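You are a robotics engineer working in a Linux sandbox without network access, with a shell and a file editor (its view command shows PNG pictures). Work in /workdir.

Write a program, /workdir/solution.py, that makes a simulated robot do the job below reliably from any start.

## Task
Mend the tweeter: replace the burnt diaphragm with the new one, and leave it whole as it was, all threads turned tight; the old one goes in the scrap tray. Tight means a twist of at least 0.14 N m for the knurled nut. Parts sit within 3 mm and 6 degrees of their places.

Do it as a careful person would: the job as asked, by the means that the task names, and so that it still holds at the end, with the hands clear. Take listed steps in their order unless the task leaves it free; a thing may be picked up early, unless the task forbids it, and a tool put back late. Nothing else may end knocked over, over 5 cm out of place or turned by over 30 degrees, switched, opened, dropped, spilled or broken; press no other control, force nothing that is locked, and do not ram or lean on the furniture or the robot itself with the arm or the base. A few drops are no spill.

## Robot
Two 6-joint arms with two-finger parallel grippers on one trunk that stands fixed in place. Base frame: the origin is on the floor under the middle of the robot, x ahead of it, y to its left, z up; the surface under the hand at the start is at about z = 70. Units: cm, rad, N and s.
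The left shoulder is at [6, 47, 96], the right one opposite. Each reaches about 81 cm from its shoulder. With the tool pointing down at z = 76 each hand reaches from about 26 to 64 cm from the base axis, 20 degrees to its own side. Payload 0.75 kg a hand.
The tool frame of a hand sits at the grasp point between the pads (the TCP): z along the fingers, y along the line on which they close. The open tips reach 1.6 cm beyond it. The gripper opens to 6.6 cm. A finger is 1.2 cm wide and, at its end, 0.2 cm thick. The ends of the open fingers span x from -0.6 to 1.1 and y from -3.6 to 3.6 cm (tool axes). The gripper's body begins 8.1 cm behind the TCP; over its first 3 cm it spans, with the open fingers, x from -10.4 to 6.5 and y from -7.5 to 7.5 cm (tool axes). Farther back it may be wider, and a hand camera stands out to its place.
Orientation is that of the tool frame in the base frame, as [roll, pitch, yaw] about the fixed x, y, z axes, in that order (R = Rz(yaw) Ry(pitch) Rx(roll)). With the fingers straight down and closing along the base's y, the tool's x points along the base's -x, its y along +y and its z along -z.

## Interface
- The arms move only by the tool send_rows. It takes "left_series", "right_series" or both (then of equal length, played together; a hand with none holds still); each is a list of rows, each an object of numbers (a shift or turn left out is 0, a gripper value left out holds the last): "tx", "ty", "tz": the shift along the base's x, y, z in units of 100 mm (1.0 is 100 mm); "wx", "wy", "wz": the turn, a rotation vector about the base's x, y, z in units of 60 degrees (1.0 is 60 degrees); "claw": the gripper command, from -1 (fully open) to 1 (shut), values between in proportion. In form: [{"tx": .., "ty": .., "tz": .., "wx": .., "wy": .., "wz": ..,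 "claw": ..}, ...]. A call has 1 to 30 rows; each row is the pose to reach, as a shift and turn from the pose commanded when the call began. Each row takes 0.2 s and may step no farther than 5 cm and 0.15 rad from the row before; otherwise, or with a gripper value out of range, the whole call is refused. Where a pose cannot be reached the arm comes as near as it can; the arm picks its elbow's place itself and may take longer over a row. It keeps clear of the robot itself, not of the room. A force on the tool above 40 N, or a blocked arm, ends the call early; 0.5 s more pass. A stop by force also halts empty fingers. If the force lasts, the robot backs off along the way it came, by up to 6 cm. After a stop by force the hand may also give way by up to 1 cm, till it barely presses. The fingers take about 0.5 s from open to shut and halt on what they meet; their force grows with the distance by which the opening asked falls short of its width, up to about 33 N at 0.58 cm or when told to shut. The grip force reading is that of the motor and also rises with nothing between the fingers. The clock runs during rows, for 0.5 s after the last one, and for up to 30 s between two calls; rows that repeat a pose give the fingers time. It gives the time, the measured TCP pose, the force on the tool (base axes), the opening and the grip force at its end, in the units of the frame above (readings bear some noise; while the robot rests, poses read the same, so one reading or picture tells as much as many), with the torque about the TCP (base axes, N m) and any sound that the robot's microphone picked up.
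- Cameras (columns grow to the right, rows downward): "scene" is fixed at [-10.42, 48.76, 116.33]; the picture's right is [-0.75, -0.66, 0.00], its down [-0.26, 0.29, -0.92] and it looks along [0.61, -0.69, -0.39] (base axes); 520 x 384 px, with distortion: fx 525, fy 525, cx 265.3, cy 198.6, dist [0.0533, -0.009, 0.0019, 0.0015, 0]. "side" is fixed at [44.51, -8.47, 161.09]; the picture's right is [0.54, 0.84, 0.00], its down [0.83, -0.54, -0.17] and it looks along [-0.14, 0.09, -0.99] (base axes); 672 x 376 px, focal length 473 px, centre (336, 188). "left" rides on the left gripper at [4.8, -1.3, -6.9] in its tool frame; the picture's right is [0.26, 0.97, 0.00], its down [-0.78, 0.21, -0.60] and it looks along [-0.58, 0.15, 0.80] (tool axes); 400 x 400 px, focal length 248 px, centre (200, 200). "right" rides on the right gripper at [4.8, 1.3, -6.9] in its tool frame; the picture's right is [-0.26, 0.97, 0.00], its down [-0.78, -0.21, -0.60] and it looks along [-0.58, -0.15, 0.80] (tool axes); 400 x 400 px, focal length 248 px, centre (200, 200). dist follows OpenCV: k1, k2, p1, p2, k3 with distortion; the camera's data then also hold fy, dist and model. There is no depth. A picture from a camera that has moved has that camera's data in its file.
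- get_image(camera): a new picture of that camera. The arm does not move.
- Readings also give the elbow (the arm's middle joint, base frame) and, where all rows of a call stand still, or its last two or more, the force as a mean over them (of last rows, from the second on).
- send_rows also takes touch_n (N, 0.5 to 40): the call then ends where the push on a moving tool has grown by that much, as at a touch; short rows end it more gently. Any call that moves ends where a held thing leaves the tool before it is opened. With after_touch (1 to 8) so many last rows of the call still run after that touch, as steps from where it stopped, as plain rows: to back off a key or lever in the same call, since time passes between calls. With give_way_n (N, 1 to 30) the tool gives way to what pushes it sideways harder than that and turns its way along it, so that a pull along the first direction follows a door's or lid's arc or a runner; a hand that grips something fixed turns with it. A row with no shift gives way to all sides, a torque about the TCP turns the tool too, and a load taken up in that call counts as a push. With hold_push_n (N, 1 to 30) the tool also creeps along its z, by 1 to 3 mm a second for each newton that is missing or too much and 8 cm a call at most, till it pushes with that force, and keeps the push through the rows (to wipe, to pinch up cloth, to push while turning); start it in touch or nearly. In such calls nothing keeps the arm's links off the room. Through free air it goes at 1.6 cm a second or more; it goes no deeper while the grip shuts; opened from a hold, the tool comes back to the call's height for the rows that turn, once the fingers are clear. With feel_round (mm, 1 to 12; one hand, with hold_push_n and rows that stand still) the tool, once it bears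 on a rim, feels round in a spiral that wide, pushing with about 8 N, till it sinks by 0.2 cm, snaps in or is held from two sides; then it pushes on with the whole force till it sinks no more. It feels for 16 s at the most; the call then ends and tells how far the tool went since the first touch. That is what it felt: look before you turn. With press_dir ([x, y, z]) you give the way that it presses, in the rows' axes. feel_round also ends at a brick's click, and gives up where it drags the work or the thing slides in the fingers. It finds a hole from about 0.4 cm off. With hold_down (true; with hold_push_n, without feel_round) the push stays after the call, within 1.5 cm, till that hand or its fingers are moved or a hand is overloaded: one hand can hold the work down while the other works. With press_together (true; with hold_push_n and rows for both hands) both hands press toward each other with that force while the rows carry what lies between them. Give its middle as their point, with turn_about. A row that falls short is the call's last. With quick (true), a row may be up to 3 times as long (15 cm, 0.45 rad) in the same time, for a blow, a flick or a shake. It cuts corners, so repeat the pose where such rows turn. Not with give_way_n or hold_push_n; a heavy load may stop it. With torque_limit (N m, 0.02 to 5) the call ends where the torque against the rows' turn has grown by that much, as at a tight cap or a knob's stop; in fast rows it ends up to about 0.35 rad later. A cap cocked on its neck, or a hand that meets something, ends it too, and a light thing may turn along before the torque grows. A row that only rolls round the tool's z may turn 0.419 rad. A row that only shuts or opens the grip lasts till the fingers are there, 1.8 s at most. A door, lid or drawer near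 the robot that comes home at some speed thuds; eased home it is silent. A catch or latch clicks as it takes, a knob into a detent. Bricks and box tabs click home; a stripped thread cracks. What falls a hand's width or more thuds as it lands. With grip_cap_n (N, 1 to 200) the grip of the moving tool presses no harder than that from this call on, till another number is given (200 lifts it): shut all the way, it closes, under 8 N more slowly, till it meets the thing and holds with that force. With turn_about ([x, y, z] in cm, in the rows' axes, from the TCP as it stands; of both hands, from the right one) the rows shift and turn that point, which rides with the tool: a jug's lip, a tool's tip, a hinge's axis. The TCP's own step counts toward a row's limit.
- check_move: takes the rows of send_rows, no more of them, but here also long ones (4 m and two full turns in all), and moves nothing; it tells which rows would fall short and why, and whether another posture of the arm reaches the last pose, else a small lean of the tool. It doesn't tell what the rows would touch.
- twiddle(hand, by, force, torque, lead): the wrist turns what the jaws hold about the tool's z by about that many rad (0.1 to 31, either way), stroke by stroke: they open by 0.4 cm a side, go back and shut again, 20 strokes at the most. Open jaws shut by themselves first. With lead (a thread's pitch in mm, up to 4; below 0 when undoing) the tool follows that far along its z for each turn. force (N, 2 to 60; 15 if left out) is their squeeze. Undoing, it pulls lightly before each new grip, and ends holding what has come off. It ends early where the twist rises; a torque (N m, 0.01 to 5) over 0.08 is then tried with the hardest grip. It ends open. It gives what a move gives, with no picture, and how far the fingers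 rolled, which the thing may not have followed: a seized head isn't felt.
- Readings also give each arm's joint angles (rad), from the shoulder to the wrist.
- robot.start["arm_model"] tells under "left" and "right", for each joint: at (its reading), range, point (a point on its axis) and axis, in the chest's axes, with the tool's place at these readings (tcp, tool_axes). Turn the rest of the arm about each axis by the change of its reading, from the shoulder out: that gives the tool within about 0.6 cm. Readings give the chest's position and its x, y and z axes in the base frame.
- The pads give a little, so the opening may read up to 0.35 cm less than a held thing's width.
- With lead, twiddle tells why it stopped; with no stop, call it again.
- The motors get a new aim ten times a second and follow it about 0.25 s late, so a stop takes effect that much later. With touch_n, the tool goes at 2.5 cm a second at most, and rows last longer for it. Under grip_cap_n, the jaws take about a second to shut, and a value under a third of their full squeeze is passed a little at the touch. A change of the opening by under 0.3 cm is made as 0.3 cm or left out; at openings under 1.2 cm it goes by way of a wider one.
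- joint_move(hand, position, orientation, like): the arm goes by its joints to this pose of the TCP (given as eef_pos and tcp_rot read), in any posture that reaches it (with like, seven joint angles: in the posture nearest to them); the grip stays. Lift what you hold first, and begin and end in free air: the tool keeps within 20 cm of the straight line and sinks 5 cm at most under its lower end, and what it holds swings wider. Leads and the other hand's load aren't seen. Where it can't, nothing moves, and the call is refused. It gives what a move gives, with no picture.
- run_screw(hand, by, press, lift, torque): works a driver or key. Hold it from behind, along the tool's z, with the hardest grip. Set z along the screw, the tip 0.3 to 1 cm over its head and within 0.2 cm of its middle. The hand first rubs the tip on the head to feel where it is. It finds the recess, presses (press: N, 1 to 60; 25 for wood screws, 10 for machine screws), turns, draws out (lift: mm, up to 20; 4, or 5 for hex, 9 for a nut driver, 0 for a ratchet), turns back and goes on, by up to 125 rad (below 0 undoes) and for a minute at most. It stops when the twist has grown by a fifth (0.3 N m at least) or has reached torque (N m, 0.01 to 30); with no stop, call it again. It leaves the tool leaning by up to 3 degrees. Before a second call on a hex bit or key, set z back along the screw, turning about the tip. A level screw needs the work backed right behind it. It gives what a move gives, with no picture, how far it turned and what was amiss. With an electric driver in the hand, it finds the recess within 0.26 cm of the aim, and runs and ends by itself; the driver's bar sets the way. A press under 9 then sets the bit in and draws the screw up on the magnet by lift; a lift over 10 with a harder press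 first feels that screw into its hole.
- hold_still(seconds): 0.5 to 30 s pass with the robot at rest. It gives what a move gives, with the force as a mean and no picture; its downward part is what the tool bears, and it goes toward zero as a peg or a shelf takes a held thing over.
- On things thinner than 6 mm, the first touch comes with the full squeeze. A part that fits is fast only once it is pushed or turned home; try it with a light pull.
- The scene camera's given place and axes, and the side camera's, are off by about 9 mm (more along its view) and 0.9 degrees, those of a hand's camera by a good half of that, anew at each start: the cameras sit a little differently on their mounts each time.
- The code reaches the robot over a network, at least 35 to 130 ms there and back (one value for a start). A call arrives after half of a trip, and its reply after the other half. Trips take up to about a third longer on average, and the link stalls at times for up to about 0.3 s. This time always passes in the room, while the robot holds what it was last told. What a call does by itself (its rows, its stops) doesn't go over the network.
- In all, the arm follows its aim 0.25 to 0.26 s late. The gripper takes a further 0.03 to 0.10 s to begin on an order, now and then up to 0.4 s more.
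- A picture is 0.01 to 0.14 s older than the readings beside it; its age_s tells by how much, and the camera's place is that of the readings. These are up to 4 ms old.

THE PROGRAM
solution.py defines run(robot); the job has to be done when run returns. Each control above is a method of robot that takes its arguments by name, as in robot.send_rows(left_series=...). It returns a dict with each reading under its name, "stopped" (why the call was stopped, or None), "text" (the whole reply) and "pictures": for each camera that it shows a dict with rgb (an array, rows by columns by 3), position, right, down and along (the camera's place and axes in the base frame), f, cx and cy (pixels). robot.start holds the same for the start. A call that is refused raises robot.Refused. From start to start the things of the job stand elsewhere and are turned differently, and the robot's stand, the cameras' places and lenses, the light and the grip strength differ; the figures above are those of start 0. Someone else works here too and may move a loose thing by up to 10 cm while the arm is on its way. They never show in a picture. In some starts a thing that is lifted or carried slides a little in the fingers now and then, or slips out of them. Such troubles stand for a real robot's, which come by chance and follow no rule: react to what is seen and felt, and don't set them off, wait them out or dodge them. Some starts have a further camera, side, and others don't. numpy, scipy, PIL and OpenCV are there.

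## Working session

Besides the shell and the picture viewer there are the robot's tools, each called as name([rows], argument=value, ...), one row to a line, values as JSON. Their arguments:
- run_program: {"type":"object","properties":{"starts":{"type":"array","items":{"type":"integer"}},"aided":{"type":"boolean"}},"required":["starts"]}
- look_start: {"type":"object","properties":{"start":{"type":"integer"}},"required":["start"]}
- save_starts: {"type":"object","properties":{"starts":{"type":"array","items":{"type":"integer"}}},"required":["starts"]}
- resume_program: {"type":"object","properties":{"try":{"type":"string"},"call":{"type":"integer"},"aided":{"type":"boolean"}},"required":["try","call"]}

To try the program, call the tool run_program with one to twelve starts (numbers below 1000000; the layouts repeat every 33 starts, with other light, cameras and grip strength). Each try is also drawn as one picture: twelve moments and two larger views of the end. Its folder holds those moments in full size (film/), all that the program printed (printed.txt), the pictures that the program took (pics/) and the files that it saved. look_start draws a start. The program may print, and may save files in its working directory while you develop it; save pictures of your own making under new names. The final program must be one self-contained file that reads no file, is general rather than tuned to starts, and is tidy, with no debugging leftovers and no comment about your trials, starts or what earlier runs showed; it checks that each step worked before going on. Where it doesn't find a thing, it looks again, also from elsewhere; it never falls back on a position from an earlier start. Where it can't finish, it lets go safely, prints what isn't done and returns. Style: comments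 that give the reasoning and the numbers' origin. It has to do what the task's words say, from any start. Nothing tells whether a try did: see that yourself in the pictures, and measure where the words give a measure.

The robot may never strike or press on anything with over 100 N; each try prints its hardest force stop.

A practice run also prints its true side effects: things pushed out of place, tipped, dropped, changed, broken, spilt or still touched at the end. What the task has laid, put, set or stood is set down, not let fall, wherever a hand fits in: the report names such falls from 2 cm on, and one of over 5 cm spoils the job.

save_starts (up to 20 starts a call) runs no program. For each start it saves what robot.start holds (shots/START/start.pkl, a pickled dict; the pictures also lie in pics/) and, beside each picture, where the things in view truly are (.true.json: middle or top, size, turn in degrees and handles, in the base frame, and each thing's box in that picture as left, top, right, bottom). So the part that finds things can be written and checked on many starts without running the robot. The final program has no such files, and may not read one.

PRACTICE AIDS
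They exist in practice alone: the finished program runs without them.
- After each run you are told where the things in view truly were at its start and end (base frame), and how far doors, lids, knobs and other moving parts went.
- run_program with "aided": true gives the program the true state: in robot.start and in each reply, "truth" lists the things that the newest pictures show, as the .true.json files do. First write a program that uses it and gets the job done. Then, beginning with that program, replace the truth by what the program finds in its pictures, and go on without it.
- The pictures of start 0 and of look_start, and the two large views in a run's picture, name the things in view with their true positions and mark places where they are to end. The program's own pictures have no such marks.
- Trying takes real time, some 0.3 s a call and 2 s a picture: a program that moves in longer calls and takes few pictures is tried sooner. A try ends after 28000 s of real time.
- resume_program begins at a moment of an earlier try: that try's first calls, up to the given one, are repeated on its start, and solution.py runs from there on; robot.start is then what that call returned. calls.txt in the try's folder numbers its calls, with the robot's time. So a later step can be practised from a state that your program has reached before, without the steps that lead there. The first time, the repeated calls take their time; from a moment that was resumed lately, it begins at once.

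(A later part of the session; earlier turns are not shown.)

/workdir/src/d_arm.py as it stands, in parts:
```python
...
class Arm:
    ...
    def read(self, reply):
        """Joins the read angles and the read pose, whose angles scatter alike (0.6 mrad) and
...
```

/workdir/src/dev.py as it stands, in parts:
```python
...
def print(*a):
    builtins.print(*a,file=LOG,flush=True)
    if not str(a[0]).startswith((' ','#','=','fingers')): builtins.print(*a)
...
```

run_program(starts=[6,8,10,12,19,28,30,31,2,17,22,23], aided=true)

```text
start 6: the program ran to its end; ended at 639 s after 424 calls; force stops 0; side effects: none; picture: runs/023_start6/film.png
truly, at the start (base frame, cm): new diaphragm middle [37.1, -4.1, 72.0], turned 41.0 degrees; black back cover middle [38.5, 8.0, 76.0], turned -90.0 degrees; knurled nut middle [38.5, 11.0, 77.5], turned -90.0 degrees; knurled nut middle [38.5, 5.0, 77.5], turned -90.0 degrees; burnt diaphragm middle [38.5, 8.0, 75.2], turned -90.0 degrees; scrap top [39.5, 23.0, 71.6], turned -90.0 degrees; scrap tray middle [39.5, 23.0, 72.6], turned -90.0 degrees; driver magnet middle [38.5, 8.0, 74.6], turned -90.0 degrees; tweeter leaflet middle [56.0, 8.0, 84.5], turned -90.0 degrees; service board middle [46.0, 8.0, 71.0], turned -90.0 degrees; small yellow t-shirt middle [36.2, -32.1, 72.6], its own corners (two of the hem, then the upper outer ends) [[38.0, -32.9, 70.1], [34.6, -27.1, 70.1], [32.4, -23.4, 70.5], [42.8, -39.4, 70.1]], the middle of its top edge [36.1, -20.6, 70.1], 24% lying open
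truly, at the end (base frame, cm): new diaphragm middle [38.6, 7.9, 75.2], turned 88.0 degrees; black back cover middle [38.6, 7.9, 76.0], turned -91.0 degrees; knurled nut middle [38.6, 10.9, 77.5], turned -164.0 degrees; knurled nut middle [38.5, 4.9, 77.5], turned -161.0 degrees; burnt diaphragm middle [39.7, 22.7, 72.4], turned -90.0 degrees; scrap top [39.4, 22.9, 71.6], turned -90.0 degrees; small yellow t-shirt middle [36.2, -32.1, 72.6], its own corners (two of the hem, then the upper outer ends) [[38.0, -32.9, 70.1], [34.6, -27.1, 70.1], [32.4, -23.4, 70.5], [42.8, -39.4, 70.1]], the middle of its top edge [36.1, -20.6, 70.1], 24% lying open; scrap tray middle [39.4, 22.9, 72.6], turned -90.0 degrees; driver magnet middle [38.6, 7.9, 74.6], turned -91.0 degrees; tweeter leaflet middle [56.0, 7.9, 84.5], turned -90.0 degrees; service board middle [46.1, 7.9, 71.0], turned -90.0 degrees; paint brush middle [61.0, -28.0, 70.8], turned 5.0 degrees
The tweeter is mended, its nuts are tight and the burnt diaphragm is in the scrap tray.
end 639.3 r0.29 l0.28 r0.31 l0.31

start 8: the program ran to its end; ended at 819 s after 571 calls; force stops 0; side effects: none; picture: runs/023_start8/film.png
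truly, at the start (base frame, cm): new diaphragm middle [40.2, -20.5, 72.0], turned -112.0 degrees; black back cover middle [43.5, -2.0, 76.0], turned -90.0 degrees; knurled nut middle [43.5, 1.0, 77.5], turned -90.0 degrees; knurled nut middle [43.5, -5.0, 77.5], turned -90.0 degrees; burnt diaphragm middle [43.5, -2.0, 75.2], turned -90.0 degrees; scrap top [44.5, 13.0, 71.6], turned -90.0 degrees; scrap tray middle [44.5, 13.0, 72.6], turned -90.0 degrees; driver magnet middle [43.5, -2.0, 74.6], turned -90.0 degrees; service board middle [51.0, -2.0, 71.0], turned -90.0 degrees; tweeter leaflet middle [61.0, -2.0, 84.5], turned -90.0 degrees; small yellow t-shirt middle [41.2, -42.1, 72.6], its own corners (two of the hem, then the upper outer ends) [[43.0, -42.9, 70.1], [39.6, -37.1, 70.1], [37.4, -33.4, 70.5], [47.8, -49.4, 70.1]], the middle of its top edge [41.1, -30.6, 70.1], 24% lying open
truly, at the end (base frame, cm): new diaphragm middle [43.5, -1.9, 75.2], turned 89.0 degrees; black back cover middle [43.5, -1.9, 76.0], turned -91.0 degrees; knurled nut middle [43.6, 1.0, 77.5], turned 160.0 degrees; knurled nut middle [43.4, -5.0, 77.5], turned -143.0 degrees; burnt diaphragm middle [44.7, 12.9, 72.4], turned 90.0 degrees; scrap top [44.5, 13.0, 71.6], turned -90.0 degrees; small yellow t-shirt middle [41.2, -42.1, 72.6], its own corners (two of the hem, then the upper outer ends) [[43.0, -42.9, 70.1], [39.6, -37.1, 70.1], [37.4, -33.4, 70.5], [47.8, -49.4, 70.1]], the middle of its top edge [41.1, -30.6, 70.1], 24% lying open; scrap tray middle [44.5, 13.0, 72.6], turned -90.0 degrees; driver magnet middle [43.5, -2.0, 74.6], turned -91.0 degrees; service board middle [51.0, -2.0, 71.0], turned -90.0 degrees
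The tweeter is mended, its nuts are tight and the burnt diaphragm is in the scrap tray.
end 819.0 r0.28 l0.28 r0.28 l0.13 l0.32

start 10: the program ran to its end; ended at 289 s after 160 calls; force stops 0; side effects: none; picture: runs/023_start10/film.png
truly, at the start (base frame, cm): new diaphragm middle [32.5, -12.5, 72.0], turned -16.0 degrees; black back cover middle [33.5, -2.0, 76.0], turned -90.0 degrees; knurled nut middle [33.5, 1.0, 77.5], turned -90.0 degrees; knurled nut middle [33.5, -5.0, 77.5], turned -90.0 degrees; burnt diaphragm middle [33.5, -2.0, 75.2], turned -90.0 degrees; scrap top [34.5, 13.0, 71.6], turned -90.0 degrees; scrap tray middle [34.5, 13.0, 72.6], turned -90.0 degrees; tweeter leaflet middle [51.0, -2.0, 84.5], turned -90.0 degrees; driver magnet middle [33.5, -2.0, 74.6], turned -90.0 degrees; service board middle [41.0, -2.0, 71.0], turned -90.0 degrees; small yellow t-shirt middle [31.2, -42.1, 72.6], its own corners (two of the hem, then the upper outer ends) [[33.0, -42.9, 70.1], [29.6, -37.1, 70.1], [27.4, -33.4, 70.5], [37.8, -49.4, 70.1]], the middle of its top edge [31.1, -30.6, 70.1], 24% lying open
truly, at the end (base frame, cm): new diaphragm middle [32.5, -12.5, 72.0], turned -16.0 degrees; black back cover middle [33.4, -2.0, 76.0], turned -90.0 degrees; knurled nut middle [37.1, -18.4, 71.9], turned -100.0 degrees; knurled nut middle [31.3, -18.4, 71.9], turned 133.0 degrees; burnt diaphragm middle [33.4, -2.0, 75.2], turned -90.0 degrees; scrap top [34.5, 13.0, 71.6], turned -90.0 degrees; small yellow t-shirt middle [31.2, -42.1, 72.6], its own corners (two of the hem, then the upper outer ends) [[33.0, -42.9, 70.1], [29.6, -37.1, 70.1], [27.4, -33.4, 70.5], [37.8, -49.4, 70.1]], the middle of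 its top edge [31.1, -30.6, 70.1], 24% lying open; scrap tray middle [34.5, 13.0, 72.6], turned -90.0 degrees; driver magnet middle [33.4, -2.0, 74.6], turned -90.0 degrees; paint brush middle [56.0, -38.0, 70.8], turned 5.0 degrees; tweeter leaflet middle [51.0, -2.0, 84.5], turned -90.0 degrees; service board middle [41.0, -2.0, 71.0], turned -90.0 degrees
Stopped: no hand can bring the cover aside. Not done: take off the cover, scrap the burnt diaphragm, fit the new diaphragm, fit the cover, run down the right nut, run down the left nut, tighten the nuts, check the scrap tray.
While letting go: no hand can bring the cover aside.
end 288.9

start 12: the program ran to its end; ended at 755 s after 491 calls; force stops 0; side effects: none; picture: runs/023_start12/film.png
truly, at the start (base frame, cm): new diaphragm middle [41.0, -12.6, 72.0], turned -47.0 degrees; black back cover middle [43.5, -2.0, 76.0], turned -90.0 degrees; knurled nut middle [43.5, 1.0, 77.5], turned -90.0 degrees; knurled nut middle [43.5, -5.0, 77.5], turned -90.0 degrees; burnt diaphragm middle [43.5, -2.0, 75.2], turned -90.0 degrees; scrap top [44.5, 13.0, 71.6], turned -90.0 degrees; scrap tray middle [44.5, 13.0, 72.6], turned -90.0 degrees; driver magnet middle [43.5, -2.0, 74.6], turned -90.0 degrees; small yellow t-shirt middle [41.2, -42.1, 72.6], its own corners (two of the hem, then the upper outer ends) [[43.0, -42.9, 70.1], [39.6, -37.0, 70.1], [37.4, -33.4, 70.5], [47.8, -49.4, 70.1]], the middle of its top edge [41.1, -30.6, 70.1], 24% lying open; tweeter leaflet middle [61.0, -2.0, 84.5], turned -90.0 degrees; service board middle [51.0, -2.0, 71.0], turned -90.0 degrees
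truly, at the end (base frame, cm): new diaphragm middle [43.6, -1.9, 75.2], turned 89.0 degrees; black back cover middle [43.5, -1.9, 76.0], turned -91.0 degrees; knurled nut middle [43.6, 1.0, 77.5], turned -157.0 degrees; knurled nut middle [43.5, -5.0, 77.5], turned 165.0 degrees; burnt diaphragm middle [44.9, 12.7, 72.4], turned 90.0 degrees; scrap top [44.6, 13.0, 71.6], turned -90.0 degrees; small yellow t-shirt middle [41.2, -42.1, 72.6], its own corners (two of the hem, then the upper outer ends) [[43.0, -42.9, 70.1], [39.6, -37.0, 70.1], [37.4, -33.4, 70.5], [47.8, -49.4, 70.1]], the middle of its top edge [41.1, -30.6, 70.1], 24% lying open; scrap tray middle [44.6, 13.0, 72.6], turned -90.0 degrees; driver magnet middle [43.5, -2.0, 74.6], turned -91.0 degrees; service board middle [51.0, -2.0, 71.0], turned -90.0 degrees
The tweeter is mended, its nuts are tight and the burnt diaphragm is in the scrap tray.
end 755.3 r0.23 r0.24 l0.29 r0.32 l0.28

start 19: the program ran to its end; ended at 830 s after 534 calls; force stops 0; side effects: none; picture: runs/023_start19/film.png
truly, at the start (base frame, cm): new diaphragm middle [41.6, -15.8, 72.0], turned -89.0 degrees; black back cover middle [43.5, 3.0, 76.0], turned -90.0 degrees; knurled nut middle [43.5, 6.0, 77.5], turned -90.0 degrees; knurled nut middle [43.5, 0.0, 77.5], turned -90.0 degrees; burnt diaphragm middle [43.5, 3.0, 75.2], turned -90.0 degrees; scrap top [44.5, 18.0, 71.6], turned -90.0 degrees; scrap tray middle [44.5, 18.0, 72.6], turned -90.0 degrees; driver magnet middle [43.5, 3.0, 74.6], turned -90.0 degrees; tweeter leaflet middle [61.0, 3.0, 84.5], turned -90.0 degrees; service board middle [51.0, 3.0, 71.0], turned -90.0 degrees; small yellow t-shirt middle [41.2,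 -37.1, 72.6], its own corners (two of the hem, then the upper outer ends) [[43.0, -37.9, 70.1], [39.6, -32.0, 70.1], [37.4, -28.4, 70.5], [47.8, -44.4, 70.1]], the middle of its top edge [41.1, -25.6, 70.1], 24% lying open
truly, at the end (base frame, cm): new diaphragm middle [43.6, 3.0, 75.2], turned 89.0 degrees; black back cover middle [43.5, 3.0, 76.0], turned -91.0 degrees; knurled nut middle [43.6, 6.0, 77.5], turned -156.0 degrees; knurled nut middle [43.5, 0.0, 77.5], turned -140.0 degrees; burnt diaphragm middle [45.0, 17.7, 72.4], turned 90.0 degrees; scrap top [44.5, 18.0, 71.6], turned -90.0 degrees; small yellow t-shirt middle [41.2, -37.1, 72.6], its own corners (two of the hem, then the upper outer ends) [[43.0, -37.9, 70.1], [39.6, -32.0, 70.1], [37.4, -28.4, 70.5], [47.8, -44.4, 70.1]], the middle of its top edge [41.1, -25.6, 70.1], 24% lying open; scrap tray middle [44.5, 18.0, 72.6], turned -90.0 degrees; driver magnet middle [43.5, 3.0, 74.6], turned -91.0 degrees; service board middle [51.0, 3.0, 71.0], turned -90.0 degrees; tweeter leaflet middle [61.0, 3.0, 84.5], turned -90.0 degrees
The tweeter is mended, its nuts are tight and the burnt diaphragm is in the scrap tray.
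end 829.4 r0.30 l0.30 r0.31 l0.30

start 28: the program ran to its end; ended at 709 s after 453 calls; force stops 0; side effects: none; picture: runs/023_start28/film.png
truly, at the start (base frame, cm): new diaphragm middle [39.6, -7.8, 72.0], turned 7.0 degrees; black back cover middle [43.5, 3.0, 76.0], turned -90.0 degrees; knurled nut middle [43.5, 6.0, 77.5], turned -90.0 degrees; knurled nut middle [43.5, 0.0, 77.5], turned -90.0 degrees; burnt diaphragm middle [43.5, 3.0, 75.2], turned -90.0 degrees; scrap top [44.5, 18.0, 71.6], turned -90.0 degrees; scrap tray middle [44.5, 18.0, 72.6], turned -90.0 degrees; driver magnet middle [43.5, 3.0, 74.6], turned -90.0 degrees; tweeter leaflet middle [61.0, 3.0, 84.5], turned -90.0 degrees; service board middle [51.0, 3.0, 71.0], turned -90.0 degrees; small yellow t-shirt middle [41.2, -37.1, 72.6], its own corners (two of the hem, then the upper outer ends) [[43.0, -37.9, 70.1], [39.6, -32.0, 70.1], [37.4, -28.4, 70.5], [47.8, -44.4, 70.1]], the middle of its top edge [41.1, -25.6, 70.1], 24% lying open
truly, at the end (base frame, cm): new diaphragm middle [43.6, 2.9, 75.2], turned -91.0 degrees; black back cover middle [43.5, 2.9, 76.0], turned -91.0 degrees; knurled nut middle [43.6, 6.0, 77.5], turned -176.0 degrees; knurled nut middle [43.5, 0.0, 77.5], turned -134.0 degrees; burnt diaphragm middle [44.5, 17.9, 72.4], turned 90.0 degrees; scrap top [44.3, 18.0, 71.6], turned -90.0 degrees; small yellow t-shirt middle [41.2, -37.1, 72.6], its own corners (two of the hem, then the upper outer ends) [[43.0, -37.9, 70.1], [39.6, -32.0, 70.1], [37.4, -28.4, 70.5], [47.8, -44.4, 70.1]], the middle of its top edge [41.1, -25.6, 70.1], 24% lying open; scrap tray middle [44.3, 18.0, 72.6], turned -90.0 degrees;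 driver magnet middle [43.5, 3.0, 74.6], turned -91.0 degrees; service board middle [51.0, 3.0, 71.0], turned -90.0 degrees
The tweeter is mended, its nuts are tight and the burnt diaphragm is in the scrap tray.
end 708.8 r0.29 l0.30 r0.34 l0.33

start 30: the program ran to its end; ended at 701 s after 442 calls; force stops 0; side effects: none; picture: runs/023_start30/film.png
truly, at the start (base frame, cm): new diaphragm middle [41.6, -17.9, 72.0], turned -140.0 degrees; black back cover middle [43.5, 3.0, 76.0], turned -90.0 degrees; knurled nut middle [43.5, 6.0, 77.5], turned -90.0 degrees; knurled nut middle [43.5, 0.0, 77.5], turned -90.0 degrees; burnt diaphragm middle [43.5, 3.0, 75.2], turned -90.0 degrees; scrap top [44.5, 18.0, 71.6], turned -90.0 degrees; driver magnet middle [43.5, 3.0, 74.6], turned -90.0 degrees; scrap tray middle [44.5, 18.0, 72.6], turned -90.0 degrees; tweeter leaflet middle [61.0, 3.0, 84.5], turned -90.0 degrees; service board middle [51.0, 3.0, 71.0], turned -90.0 degrees; small yellow t-shirt middle [41.2, -37.1, 72.6], its own corners (two of the hem, then the upper outer ends) [[43.0, -37.9, 70.1], [39.6, -32.0, 70.1], [37.4, -28.4, 70.5], [47.8, -44.4, 70.1]], the middle of its top edge [41.1, -25.6, 70.1], 24% lying open; paint brush middle [66.0, -33.0, 70.8], turned 5.0 degrees
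truly, at the end (base frame, cm): new diaphragm middle [43.5, 3.0, 75.2], turned -91.0 degrees; black back cover middle [43.5, 2.9, 76.0], turned -90.0 degrees; knurled nut middle [43.6, 6.0, 77.5], turned -162.0 degrees; knurled nut middle [43.5, 0.0, 77.5], turned -147.0 degrees; burnt diaphragm middle [44.6, 17.9, 72.4], turned 91.0 degrees; scrap top [44.5, 18.0, 71.6], turned -90.0 degrees; small yellow t-shirt middle [41.2, -37.1, 72.6], its own corners (two of the hem, then the upper outer ends) [[43.0, -37.9, 70.1], [39.6, -32.0, 70.1], [37.4, -28.4, 70.5], [47.8, -44.4, 70.1]], the middle of its top edge [41.1, -25.6, 70.1], 24% lying open; scrap tray middle [44.5, 18.0, 72.6], turned -90.0 degrees; driver magnet middle [43.5, 3.0, 74.6], turned -91.0 degrees; service board middle [51.0, 3.0, 71.0], turned -90.0 degrees; tweeter leaflet middle [61.0, 3.0, 84.5], turned -90.0 degrees
The tweeter is mended, its nuts are tight and the burnt diaphragm is in the scrap tray.
end 701.4 r0.31 l0.30 r0.32 l0.30

start 31: the program ran to its end; ended at 835 s after 605 calls; force stops 0; side effects: none; picture: runs/023_start31/film.png
truly, at the start (base frame, cm): new diaphragm middle [34.5, -0.3, 72.0], turned -87.0 degrees; black back cover middle [43.5, -2.0, 76.0], turned -90.0 degrees; knurled nut middle [43.5, 1.0, 77.5], turned -90.0 degrees; knurled nut middle [43.5, -5.0, 77.5], turned -90.0 degrees; burnt diaphragm middle [43.5, -2.0, 75.2], turned -90.0 degrees; scrap top [44.5, 13.0, 71.6], turned -90.0 degrees; driver magnet middle [43.5, -2.0, 74.6], turned -90.0 degrees; tweeter leaflet middle [61.0, -2.0, 84.5], turned -90.0 degrees; service board middle [51.0, -2.0, 71.0], turned -90.0 degrees; scrap tray middle [44.5, 13.0, 72.6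], turned -90.0 degrees; small yellow t-shirt middle [41.2, -42.1, 72.6], its own corners (two of the hem, then the upper outer ends) [[43.0, -42.9, 70.1], [39.6, -37.1, 70.1], [37.4, -33.4, 70.5], [47.8, -49.4, 70.1]], the middle of its top edge [41.1, -30.6, 70.1], 24% lying open; paint brush middle [66.0, -38.0, 70.8], turned 5.0 degrees
truly, at the end (base frame, cm): new diaphragm middle [43.6, -2.0, 75.2], turned 89.0 degrees; black back cover middle [43.5, -2.0, 76.0], turned -91.0 degrees; knurled nut middle [43.6, 1.0, 77.5], turned -165.0 degrees; knurled nut middle [43.4, -5.0, 77.5], turned 30.0 degrees; burnt diaphragm middle [44.6, 12.7, 72.4], turned 0.0 degrees; scrap top [44.5, 13.0, 71.6], turned -90.0 degrees; small yellow t-shirt middle [41.2, -42.1, 72.6], its own corners (two of the hem, then the upper outer ends) [[43.0, -42.9, 70.1], [39.6, -37.1, 70.1], [37.4, -33.4, 70.5], [47.8, -49.4, 70.1]], the middle of its top edge [41.1, -30.6, 70.1], 24% lying open; scrap tray middle [44.5, 13.0, 72.6], turned -90.0 degrees; driver magnet middle [43.5, -2.0, 74.6], turned -91.0 degrees; service board middle [51.0, -2.0, 71.0], turned -90.0 degrees
The tweeter is mended, its nuts are tight and the burnt diaphragm is in the scrap tray.
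end 835.3 r0.33 l0.22 l0.29 r0.31 l0.29

start 2: the program ran to its end; ended at 667 s after 426 calls; force stops 0; side effects: none; picture: runs/023_start2/film.png
truly, at the start (base frame, cm): new diaphragm middle [39.2, -7.3, 72.0], turned -97.0 degrees; black back cover middle [43.5, 8.0, 76.0], turned -90.0 degrees; knurled nut middle [43.5, 11.0, 77.5], turned -90.0 degrees; knurled nut middle [43.5, 5.0, 77.5], turned -90.0 degrees; burnt diaphragm middle [43.5, 8.0, 75.2], turned -90.0 degrees; scrap top [44.5, 23.0, 71.6], turned -90.0 degrees; scrap tray middle [44.5, 23.0, 72.6], turned -90.0 degrees; driver magnet middle [43.5, 8.0, 74.6], turned -90.0 degrees; tweeter leaflet middle [61.0, 8.0, 84.5], turned -90.0 degrees; service board middle [51.0, 8.0, 71.0], turned -90.0 degrees; small yellow t-shirt middle [41.2, -32.1, 72.6], its own corners (two of the hem, then the upper outer ends) [[43.0, -32.9, 70.1], [39.6, -27.0, 70.1], [37.4, -23.4, 70.5], [47.8, -39.4, 70.1]], the middle of its top edge [41.1, -20.6, 70.1], 24% lying open
truly, at the end (base frame, cm): new diaphragm middle [43.5, 7.9, 75.2], turned -91.0 degrees; black back cover middle [43.5, 7.9, 76.0], turned -91.0 degrees; knurled nut middle [43.6, 10.9, 77.5], turned -148.0 degrees; knurled nut middle [43.5, 4.9, 77.5], turned -104.0 degrees; burnt diaphragm middle [44.6, 22.9, 72.4], turned -90.0 degrees; scrap top [44.5, 22.9, 71.6], turned -90.0 degrees; small yellow t-shirt middle [41.2, -32.1, 72.6], its own corners (two of the hem, then the upper outer ends) [[43.0, -32.9, 70.1], [39.6, -27.0, 70.1], [37.4, -23.4, 70.5], [47.8, -39.4, 70.1]], the middle of its top edge [41.1, -20.6, 70.1], 24% lying open; scrap tray middle [44.5, 22.9, 72.6], turned -90.0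 degrees; driver magnet middle [43.5, 7.9, 74.6], turned -91.0 degrees; service board middle [51.0, 7.9, 71.0], turned -90.0 degrees; tweeter leaflet middle [61.0, 8.0, 84.5], turned -90.0 degrees
The tweeter is mended, its nuts are tight and the burnt diaphragm is in the scrap tray.
end 666.5 r0.29 l0.30 r0.33 l0.32

start 17: the program ran to its end; ended at 715 s after 437 calls; force stops 0; side effects: none; picture: runs/023_start17/film.png
truly, at the start (base frame, cm): new diaphragm middle [31.8, -18.0, 72.0], turned 146.0 degrees; black back cover middle [33.5, -2.0, 76.0], turned -90.0 degrees; knurled nut middle [33.5, 1.0, 77.5], turned -90.0 degrees; knurled nut middle [33.5, -5.0, 77.5], turned -90.0 degrees; burnt diaphragm middle [33.5, -2.0, 75.2], turned -90.0 degrees; scrap top [34.5, 13.0, 71.6], turned -90.0 degrees; scrap tray middle [34.5, 13.0, 72.6], turned -90.0 degrees; tweeter leaflet middle [51.0, -2.0, 84.5], turned -90.0 degrees; driver magnet middle [33.5, -2.0, 74.6], turned -90.0 degrees; small yellow t-shirt middle [31.2, -42.1, 72.6], its own corners (two of the hem, then the upper outer ends) [[33.0, -42.9, 70.1], [29.6, -37.1, 70.1], [27.4, -33.4, 70.5], [37.8, -49.4, 70.1]], the middle of its top edge [31.1, -30.6, 70.1], 24% lying open; service board middle [41.0, -2.0, 71.0], turned -90.0 degrees; paint brush middle [56.0, -38.0, 70.8], turned 5.0 degrees; sponge middle [68.6, -26.0, 71.6]
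truly, at the end (base frame, cm): new diaphragm middle [33.5, -1.9, 75.2], turned -91.0 degrees; black back cover middle [33.6, -2.0, 76.0], turned -91.0 degrees; knurled nut middle [33.6, 1.0, 77.5], turned -149.0 degrees; knurled nut middle [33.5, -5.0, 77.5], turned -159.0 degrees; burnt diaphragm middle [34.5, 12.9, 72.4], turned -90.0 degrees; scrap top [34.5, 13.0, 71.6], turned -90.0 degrees; small yellow t-shirt middle [31.2, -42.1, 72.6], its own corners (two of the hem, then the upper outer ends) [[33.0, -42.9, 70.1], [29.6, -37.1, 70.1], [27.4, -33.4, 70.5], [37.8, -49.4, 70.1]], the middle of its top edge [31.1, -30.6, 70.1], 24% lying open; scrap tray middle [34.5, 13.0, 72.6], turned -90.0 degrees; driver magnet middle [33.5, -2.0, 74.6], turned -91.0 degrees; paint brush middle [56.0, -38.0, 70.8], turned 5.0 degrees; tweeter leaflet middle [51.0, -2.0, 84.5], turned -90.0 degrees; service board middle [41.0, -2.0, 71.0], turned -90.0 degrees
Looking again: the new diaphragm is not where it was.
The tweeter is mended, its nuts are tight and the burnt diaphragm is in the scrap tray.
end 715.1 r0.31 l0.32 r0.28 l0.30

start 22: the program ran to its end; ended at 691 s after 430 calls; force stops 0; side effects: none; picture: runs/023_start22/film.png
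truly, at the start (base frame, cm): new diaphragm middle [33.2, -15.9, 72.0], turned -30.0 degrees; black back cover middle [33.5, 3.0, 76.0], turned -90.0 degrees; knurled nut middle [33.5, 6.0, 77.5], turned -90.0 degrees; knurled nut middle [33.5, 0.0, 77.5], turned -90.0 degrees; burnt diaphragm middle [33.5, 3.0, 75.2], turned -90.0 degrees; scrap top [34.5, 18.0, 71.6], turned -90.0 degrees; tweeter leaflet middle [51.0, 3.0, 84.5], turned -90.0 degrees; scrap tray middle [34.5, 18.0, 72.6], turned -90.0 degrees; driver magnet middle [33.5, 3.0, 74.6], turned -90.0 degrees; service board middle [41.0, 3.0, 71.0], turned -90.0 degrees; small yellow t-shirt middle [31.2, -37.1, 72.6], its own corners (two of the hem, then the upper outer ends) [[33.0, -37.9, 70.1], [29.6, -32.0, 70.1], [27.4, -28.4, 70.5], [37.8, -44.4, 70.1]], the middle of its top edge [31.1, -25.6, 70.1], 24% lying open
truly, at the end (base frame, cm): new diaphragm middle [33.5, 3.1, 75.2], turned -91.0 degrees; black back cover middle [33.5, 3.1, 76.0], turned -91.0 degrees; knurled nut middle [33.6, 6.0, 77.5], turned -158.0 degrees; knurled nut middle [33.4, 0.0, 77.5], turned -152.0 degrees; burnt diaphragm middle [34.9, 17.6, 72.4], turned -91.0 degrees; scrap top [34.5, 18.0, 71.6], turned -90.0 degrees; small yellow t-shirt middle [31.2, -37.1, 72.6], its own corners (two of the hem, then the upper outer ends) [[33.0, -37.9, 70.1], [29.6, -32.0, 70.1], [27.4, -28.4, 70.5], [37.8, -44.4, 70.1]], the middle of its top edge [31.1, -25.6, 70.1], 24% lying open; scrap tray middle [34.5, 18.0, 72.6], turned -90.0 degrees; driver magnet middle [33.5, 3.0, 74.6], turned -91.0 degrees; tweeter leaflet middle [51.0, 3.0, 84.5], turned -90.0 degrees; paint brush middle [56.0, -33.0, 70.8], turned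 5.0 degrees; service board middle [41.0, 3.0, 71.0], turned -90.0 degrees
Looking again: the burnt diaphragm has slipped out of the fingers.
The tweeter is mended, its nuts are tight and the burnt diaphragm is in the scrap tray.
end 691.4 r0.31 l0.30 r0.33 l0.28

start 23: the program ran to its end; ended at 630 s after 422 calls; force stops 0; side effects: none; picture: runs/023_start23/film.png
truly, at the start (base frame, cm): new diaphragm middle [40.0, -2.9, 72.0], turned 23.0 degrees; black back cover middle [43.5, 8.0, 76.0], turned -90.0 degrees; knurled nut middle [43.5, 11.0, 77.5], turned -90.0 degrees; knurled nut middle [43.5, 5.0, 77.5], turned -90.0 degrees; burnt diaphragm middle [43.5, 8.0, 75.2], turned -90.0 degrees; scrap top [44.5, 23.0, 71.6], turned -90.0 degrees; scrap tray middle [44.5, 23.0, 72.6], turned -90.0 degrees; driver magnet middle [43.5, 8.0, 74.6], turned -90.0 degrees; tweeter leaflet middle [61.0, 8.0, 84.5], turned -90.0 degrees; service board middle [51.0, 8.0, 71.0], turned -90.0 degrees; small yellow t-shirt middle [41.2, -32.1, 72.6], its own corners (two of the hem, then the upper outer ends) [[43.0, -32.9, 70.1], [39.6, -27.0, 70.1], [37.4, -23.4, 70.5], [47.8, -39.4, 70.1]], the middle of its top edge [41.1, -20.6, 70.1], 24% lying open
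truly, at the end (base frame, cm): new diaphragm middle [43.6, 7.9, 75.2], turned 89.0 degrees; black back cover middle [43.6, 7.9, 76.0], turned -92.0 degrees; knurled nut middle [43.6, 10.9, 77.5], turned -171.0 degrees; knurled nut middle [43.5, 4.9, 77.5], turned -156.0 degrees; burnt diaphragm middle [44.5, 22.9, 72.4], turned -90.0 degrees; scrap top [44.1, 22.9, 71.6], turned -90.0 degrees; small yellow t-shirt middle [41.2, -32.1, 72.6], its own corners (two of the hem, then the upper outer ends) [[43.0, -32.9, 70.1], [39.6, -27.0, 70.1], [37.4, -23.4, 70.5], [47.8, -39.4, 70.1]], the middle of its top edge [41.1, -20.6, 70.1], 24% lying open; scrap tray middle [44.1, 22.9, 72.6], turned -90.0 degrees; driver magnet middle [43.6, 7.9, 74.6], turned -91.0 degrees; service board middle [51.1, 7.9, 71.0], turned -90.0 degrees; tweeter leaflet middle [61.0, 7.9, 84.5], turned -90.0 degrees
The tweeter is mended, its nuts are tight and the burnt diaphragm is in the scrap tray.
end 630.1 r0.28 l0.28 r0.31 l0.30
```

```bash
cd /workdir; grep -n "PLAN\|checkpoint\|Stopped" runs/023_start10/log.txt | cut -c1-200; grep -n "PLAN" runs/022_start10/log.txt | cut -c1-200; tail -22 runs/023_start10/log.txt | cut -c1-220; cat > an4.py <<'E'
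import sys,glob,re,numpy as np
for r in sorted(glob.glob(f'runs/{sys.argv[1]}*')):
    t=open(r+'/log.txt').read()
    s=re.findall(r'settle (\w+) calls (\d+)',t); n=np.array([int(b) for a,b in s])
    cp=[int(x) for x in re.findall(r'checkpoint \d+ at call (\d+)',t)]
    print(r[5:],'settles',len(n),'calls',n.sum(),'max',n.max(),'false',sum(a=='False' for a,b in s),'sinks',t.count(' sink '),'NOTSEEN',t.count('NOT SEEN'),'steps',np.diff(cp))
E
python3 an4.py 023; python3 an4.py 022
```

```text
1:=== checkpoint 0 at call 0 t=None
20:=== checkpoint 1 at call 32 t=42.7
21: #32 t=42.7 PLAN right nut aside: right grasp yaw 60 lean 0 -> [ -2.1 -16.5   0. ] y-0.0 t0.0 aside
64: #84 t=151.0 PLAN right nut aside: right grasp yaw -140 lean 0 -> [ -2.1 -16.5   0. ] y-0.0 t0.0 aside
71:=== checkpoint 2 at call 93 t=165.5
72: #93 t=165.5 PLAN left nut aside: right grasp yaw 90 lean 0 -> [  3.5 -16.5   0. ] y-0.0 t0.0 aside
102: #132 t=243.3 PLAN left nut aside: right grasp yaw -139 lean 0 -> [  3.5 -16.5   0. ] y-0.0 t0.0 aside
109:=== checkpoint 3 at call 141 t=257.0
110: #141 t=257.0 PLAN cover aside: right grasp yaw 90 lean 9 -> [ -7.7 -19.5   0. ] y-90.0 t0.0 aside
118:Stopped: no hand can bring the cover aside. Not done: take off the cover, scrap the burnt diaphragm, fit the new diaphragm, fit the cover, run down the right nut, run down the left nut, tighten th
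20: #31 t=41.8 PLAN right nut aside: right grasp yaw 60 lean 0 -> [ -2.1 -16.5   0. ] y-0.0 t0.0 aside
54: #68 t=123.5 PLAN right nut aside: right grasp yaw -142 lean 0 -> [ -2.1 -16.5   0. ] y-0.0 t0.0 aside
62: #77 t=137.8 PLAN left nut aside: right grasp yaw 90 lean 0 -> [  3.5 -16.5   0. ] y-0.0 t0.0 aside
90: #106 t=204.8 PLAN left nut aside: right grasp yaw -139 lean 0 -> [  3.5 -16.5   0. ] y-0.0 t0.0 aside
99: #116 t=220.1 PLAN cover aside: right grasp yaw 90 lean 0 -> [ -6.9 -16.5   0. ] y-0.0 t0.0 aside
106: #123 t=230.0 PLAN cover aside: right grasp yaw 90 lean 0 -> [ -6.9 -16.5   0. ] y-0.0 t0.0 aside
114: #132 t=243.6 PLAN burnt diaphragm in the tray: left grasp yaw -90 lean 0 -> [ 0.97 14.94  0.49] y-0.1 t0.0 in the tray
126: #146 t=266.1 PLAN burnt diaphragm in the tray: left grasp yaw -90 lean 0 -> [ 1.06 14.95  0.29] y-0.0 t0.0 in the tray
   #137 t=253.0 push to [  3.5  -16.49   2.53] tool [  3.47 -16.42   2.55] w2.06 g32.8 F[-1.6, -0.4, 2.3] M[-0.08, 0.1, 0.04] lag[ 0 -5 -4  0 -3 -2]
   #138 t=254.4 push to [  3.5  -16.49   1.78] tool [  3.5  -16.46   2.1 ] w2.06 g32.9 F[-5.8, -6.4, 9.3] M[-0.17, 0.18, -0.04] lag[ -1   2 -13   4 -10  -8]
   #141 t=257.0 pic 23 left nut (aside) 0.92/52 [  3.52 -16.42  -0.01] y0.0 t0.3 d[ 0.01  0.05 -0.01]  true [  3.7 -16.4   0. ] y-10 t0
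=== checkpoint 3 at call 141 t=257.0
 #141 t=257.0 PLAN cover aside: right grasp yaw 90 lean 9 -> [ -7.7 -19.5   0. ] y-90.0 t0.0 aside
   #143 t=261.2 pic 24 r magnet 1.00/69 innov mm [0.5 0.4 0.1] deg [ 0.1 -0.1 -0. ]
   #145 t=264.2 settle True calls 1 miss mm [ 0.7 -0.9 -1.4] deg [-0.2 -0.1 -0.2]
   #146 t=264.2 pic 25 r magnet 1.00/49 innov mm [-0.   0.  -0.3] deg [ 0. -0.  0.]
   #147 t=265.6 shut tool [-0.1   0.59  6.28] w4.7 g32.8 F[-1.2, -3.1, -0.5] M[0.11, -0.03, 0.0] lag[  1 -27  -8   0  -2  -2]
   #148 t=268.3 push to [-0.1   0.59  9.88] tool [-0.12  0.58  9.74] w4.7 g32.9 F[1.1, 1.4, -4.1] M[0.11, -0.1, 0.01] lag[  0 -52 -10   1   1  -4]
   #149 t=268.3 pic 26 r magnet 1.00/38 innov mm [ 0.2 -0.  -0.1] deg [-0.   0.  -0.1]
   #149 t=268.3 pic 26 cover (in the hand) 0.99/80 [-0.11 -0.07  7.61] y0.1 t0.6 d[ 0.   -0.05  0.05]  true [-0.1  -0.1   7.55] y-0 t0
Stopped: no hand can bring the cover aside. Not done: take off the cover, scrap the burnt diaphragm, fit the new diaphragm, fit the cover, run down the right nut, run down the left nut, tighten the nuts, check the scrap 
While letting go: no hand can bring the cover aside.
   #151 t=273.8 push to [-0.16  0.5  11.5 ] tool [-0.06  0.7  11.82] w4.7 g33.0 F[3.6, 6.6, 1.6] M[-0.15, 0.07, -0.02] lag[  0 -26   9  -1  -8  -1]
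   #152 t=275.0 push to [-0.16  0.5  10.82] tool [-0.1   0.63 10.67] w4.7 g33.0 F[2.6, 3.2, 1.4] M[-0.12, 0.07, -0.04] lag[  1 -12   6  -1  -3   0]
   #153 t=276.2 push to [-0.16  0.5   9.67] tool [-0.15  0.59  9.56] w4.7 g33.3 F[0.8, 3.2, 1.7] M[-0.14, 0.07, 0.01] lag[  1 -10   3  -2  -2   4]
   #154 t=277.5 push to [-0.16  0.5   8.56] tool [-0.07  0.57  8.52] w4.7 g32.5 F[2.2, 4.4, 1.0] M[-0.13, 0.03, 0.0] lag[ 1 -6 -1  0  1  0]
   #155 t=278.7 push to [-0.16  0.5   7.52] tool [-0.08  0.58  7.46] w4.7 g32.4 F[1.2, -1.6, 2.1] M[-0.1, 0.02, -0.06] lag[ 1 -9  3  0 -2 -2]
   #156 t=279.9 push to [-0.16  0.5   6.46] tool [-0.07  0.58  6.36] w4.7 g33.0 F[1.2, 2.8, 1.5] M[-0.15, 0.1, -0.02] lag[  1 -11   5   0  -3  -2]
   #157 t=281.1 push to [-0.16  0.5   5.35] tool [-0.03  0.65  6.27] w4.7 g33.3 F[-2.7, -6.7, 14.1] M[-0.5, 0.38, -0.1] lag[  1   8   4   0 -17  -1]
end 288.9
023_start10 settles 5 calls 16 max 9 false 0 sinks 0 NOTSEEN 1 steps [32 61 48]
023_start12 settles 33 calls 86 max 8 false 1 sinks 6 NOTSEEN 1 steps [ 32  45  42  25  25  28  24  57  75 133]
023_start17 settles 30 calls 55 max 6 false 0 sinks 4 NOTSEEN 2 steps [32 64 38 19 22 33 28 56 59 79]
023_start19 settles 45 calls 148 max 13 false 6 sinks 8 NOTSEEN 0 steps [ 32  81  42  18  23  48  26  94  55 110]
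023_start2 settles 25 calls 55 max 9 false 0 sinks 7 NOTSEEN 1 steps [32 41 43 17 22 48 26 56 60 76]
023_start22 settles 29 calls 52 max 5 false 0 sinks 5 NOTSEEN 1 steps [32 42 44 21 38 28 25 53 56 86]
023_start23 settles 23 calls 41 max 4 false 0 sinks 5 NOTSEEN 1 steps [32 39 47 17 23 50 26 55 51 77]
023_start28 settles 30 calls 82 max 9 false 0 sinks 7 NOTSEEN 1 steps [32 51 40 18 22 28 28 69 62 98]
023_start30 settles 32 calls 71 max 10 false 1 sinks 5 NOTSEEN 1 steps [36 51 42 17 22 28 45 64 58 74]
023_start31 settles 56 calls 210 max 12 false 7 sinks 5 NOTSEEN 1 steps [ 32  53  84  20  24  30  31  96 117 113]
023_start6 settles 22 calls 52 max 6 false 0 sinks 5 NOTSEEN 0 steps [32 42 46 17 22 54 24 59 49 74]
023_start8 settles 54 calls 186 max 9 false 6 sinks 4 NOTSEEN 1 steps [ 32  57  72  26  27  40  26  69  96 121]
022_start1 settles 51 calls 158 max 9 false 2 sinks 6 NOTSEEN 1 steps [43 50 98 22 24 30 28 65 85 85]
022_start10 settles 5 calls 6 max 2 false 0 sinks 0 NOTSEEN 2 steps [31 46 39 16]
022_start11 settles 25 calls 53 max 10 false 1 sinks 5 NOTSEEN 1 steps [31 49 42 19 23 27 35 53 52 88]
022_start12 settles 45 calls 244 max 10 false 20 sinks 22 NOTSEEN 1 steps [31 45 44 32 29 25 23 56]
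022_start13 settles 29 calls 47 max 5 false 0 sinks 6 NOTSEEN 1 steps [31 46 46 20 23 30 23 46 55 87]
022_start14 settles 33 calls 52 max 8 false 0 sinks 4 NOTSEEN 1 steps [31 42 50 21 24 28 23 50 58 76]
022_start15 settles 39 calls 65 max 6 false 0 sinks 6 NOTSEEN 1 steps [31 47 51 22 23 26 26 54 59 77]
022_start3 settles 26 calls 42 max 6 false 0 sinks 4 NOTSEEN 1 steps [35 45 40 17 22 51 24 48 47 80]
022_start5 settles 30 calls 73 max 7 false 0 sinks 5 NOTSEEN 1 steps [31 57 53 19 27 29 25 56 57 85]
022_start6 settles 47 calls 385 max 16 false 22 sinks 4 NOTSEEN 0 steps [ 31  41  40  16  22 530  22  48  49  83]
022_start7 settles 30 calls 58 max 8 false 0 sinks 8 NOTSEEN 2 steps [ 31  46  42  18  24  41  36  47  51 113]
022_start8 settles 57 calls 192 max 10 false 7 sinks 8 NOTSEEN 5 steps [31 45 80 21 25 32 22 58]
```

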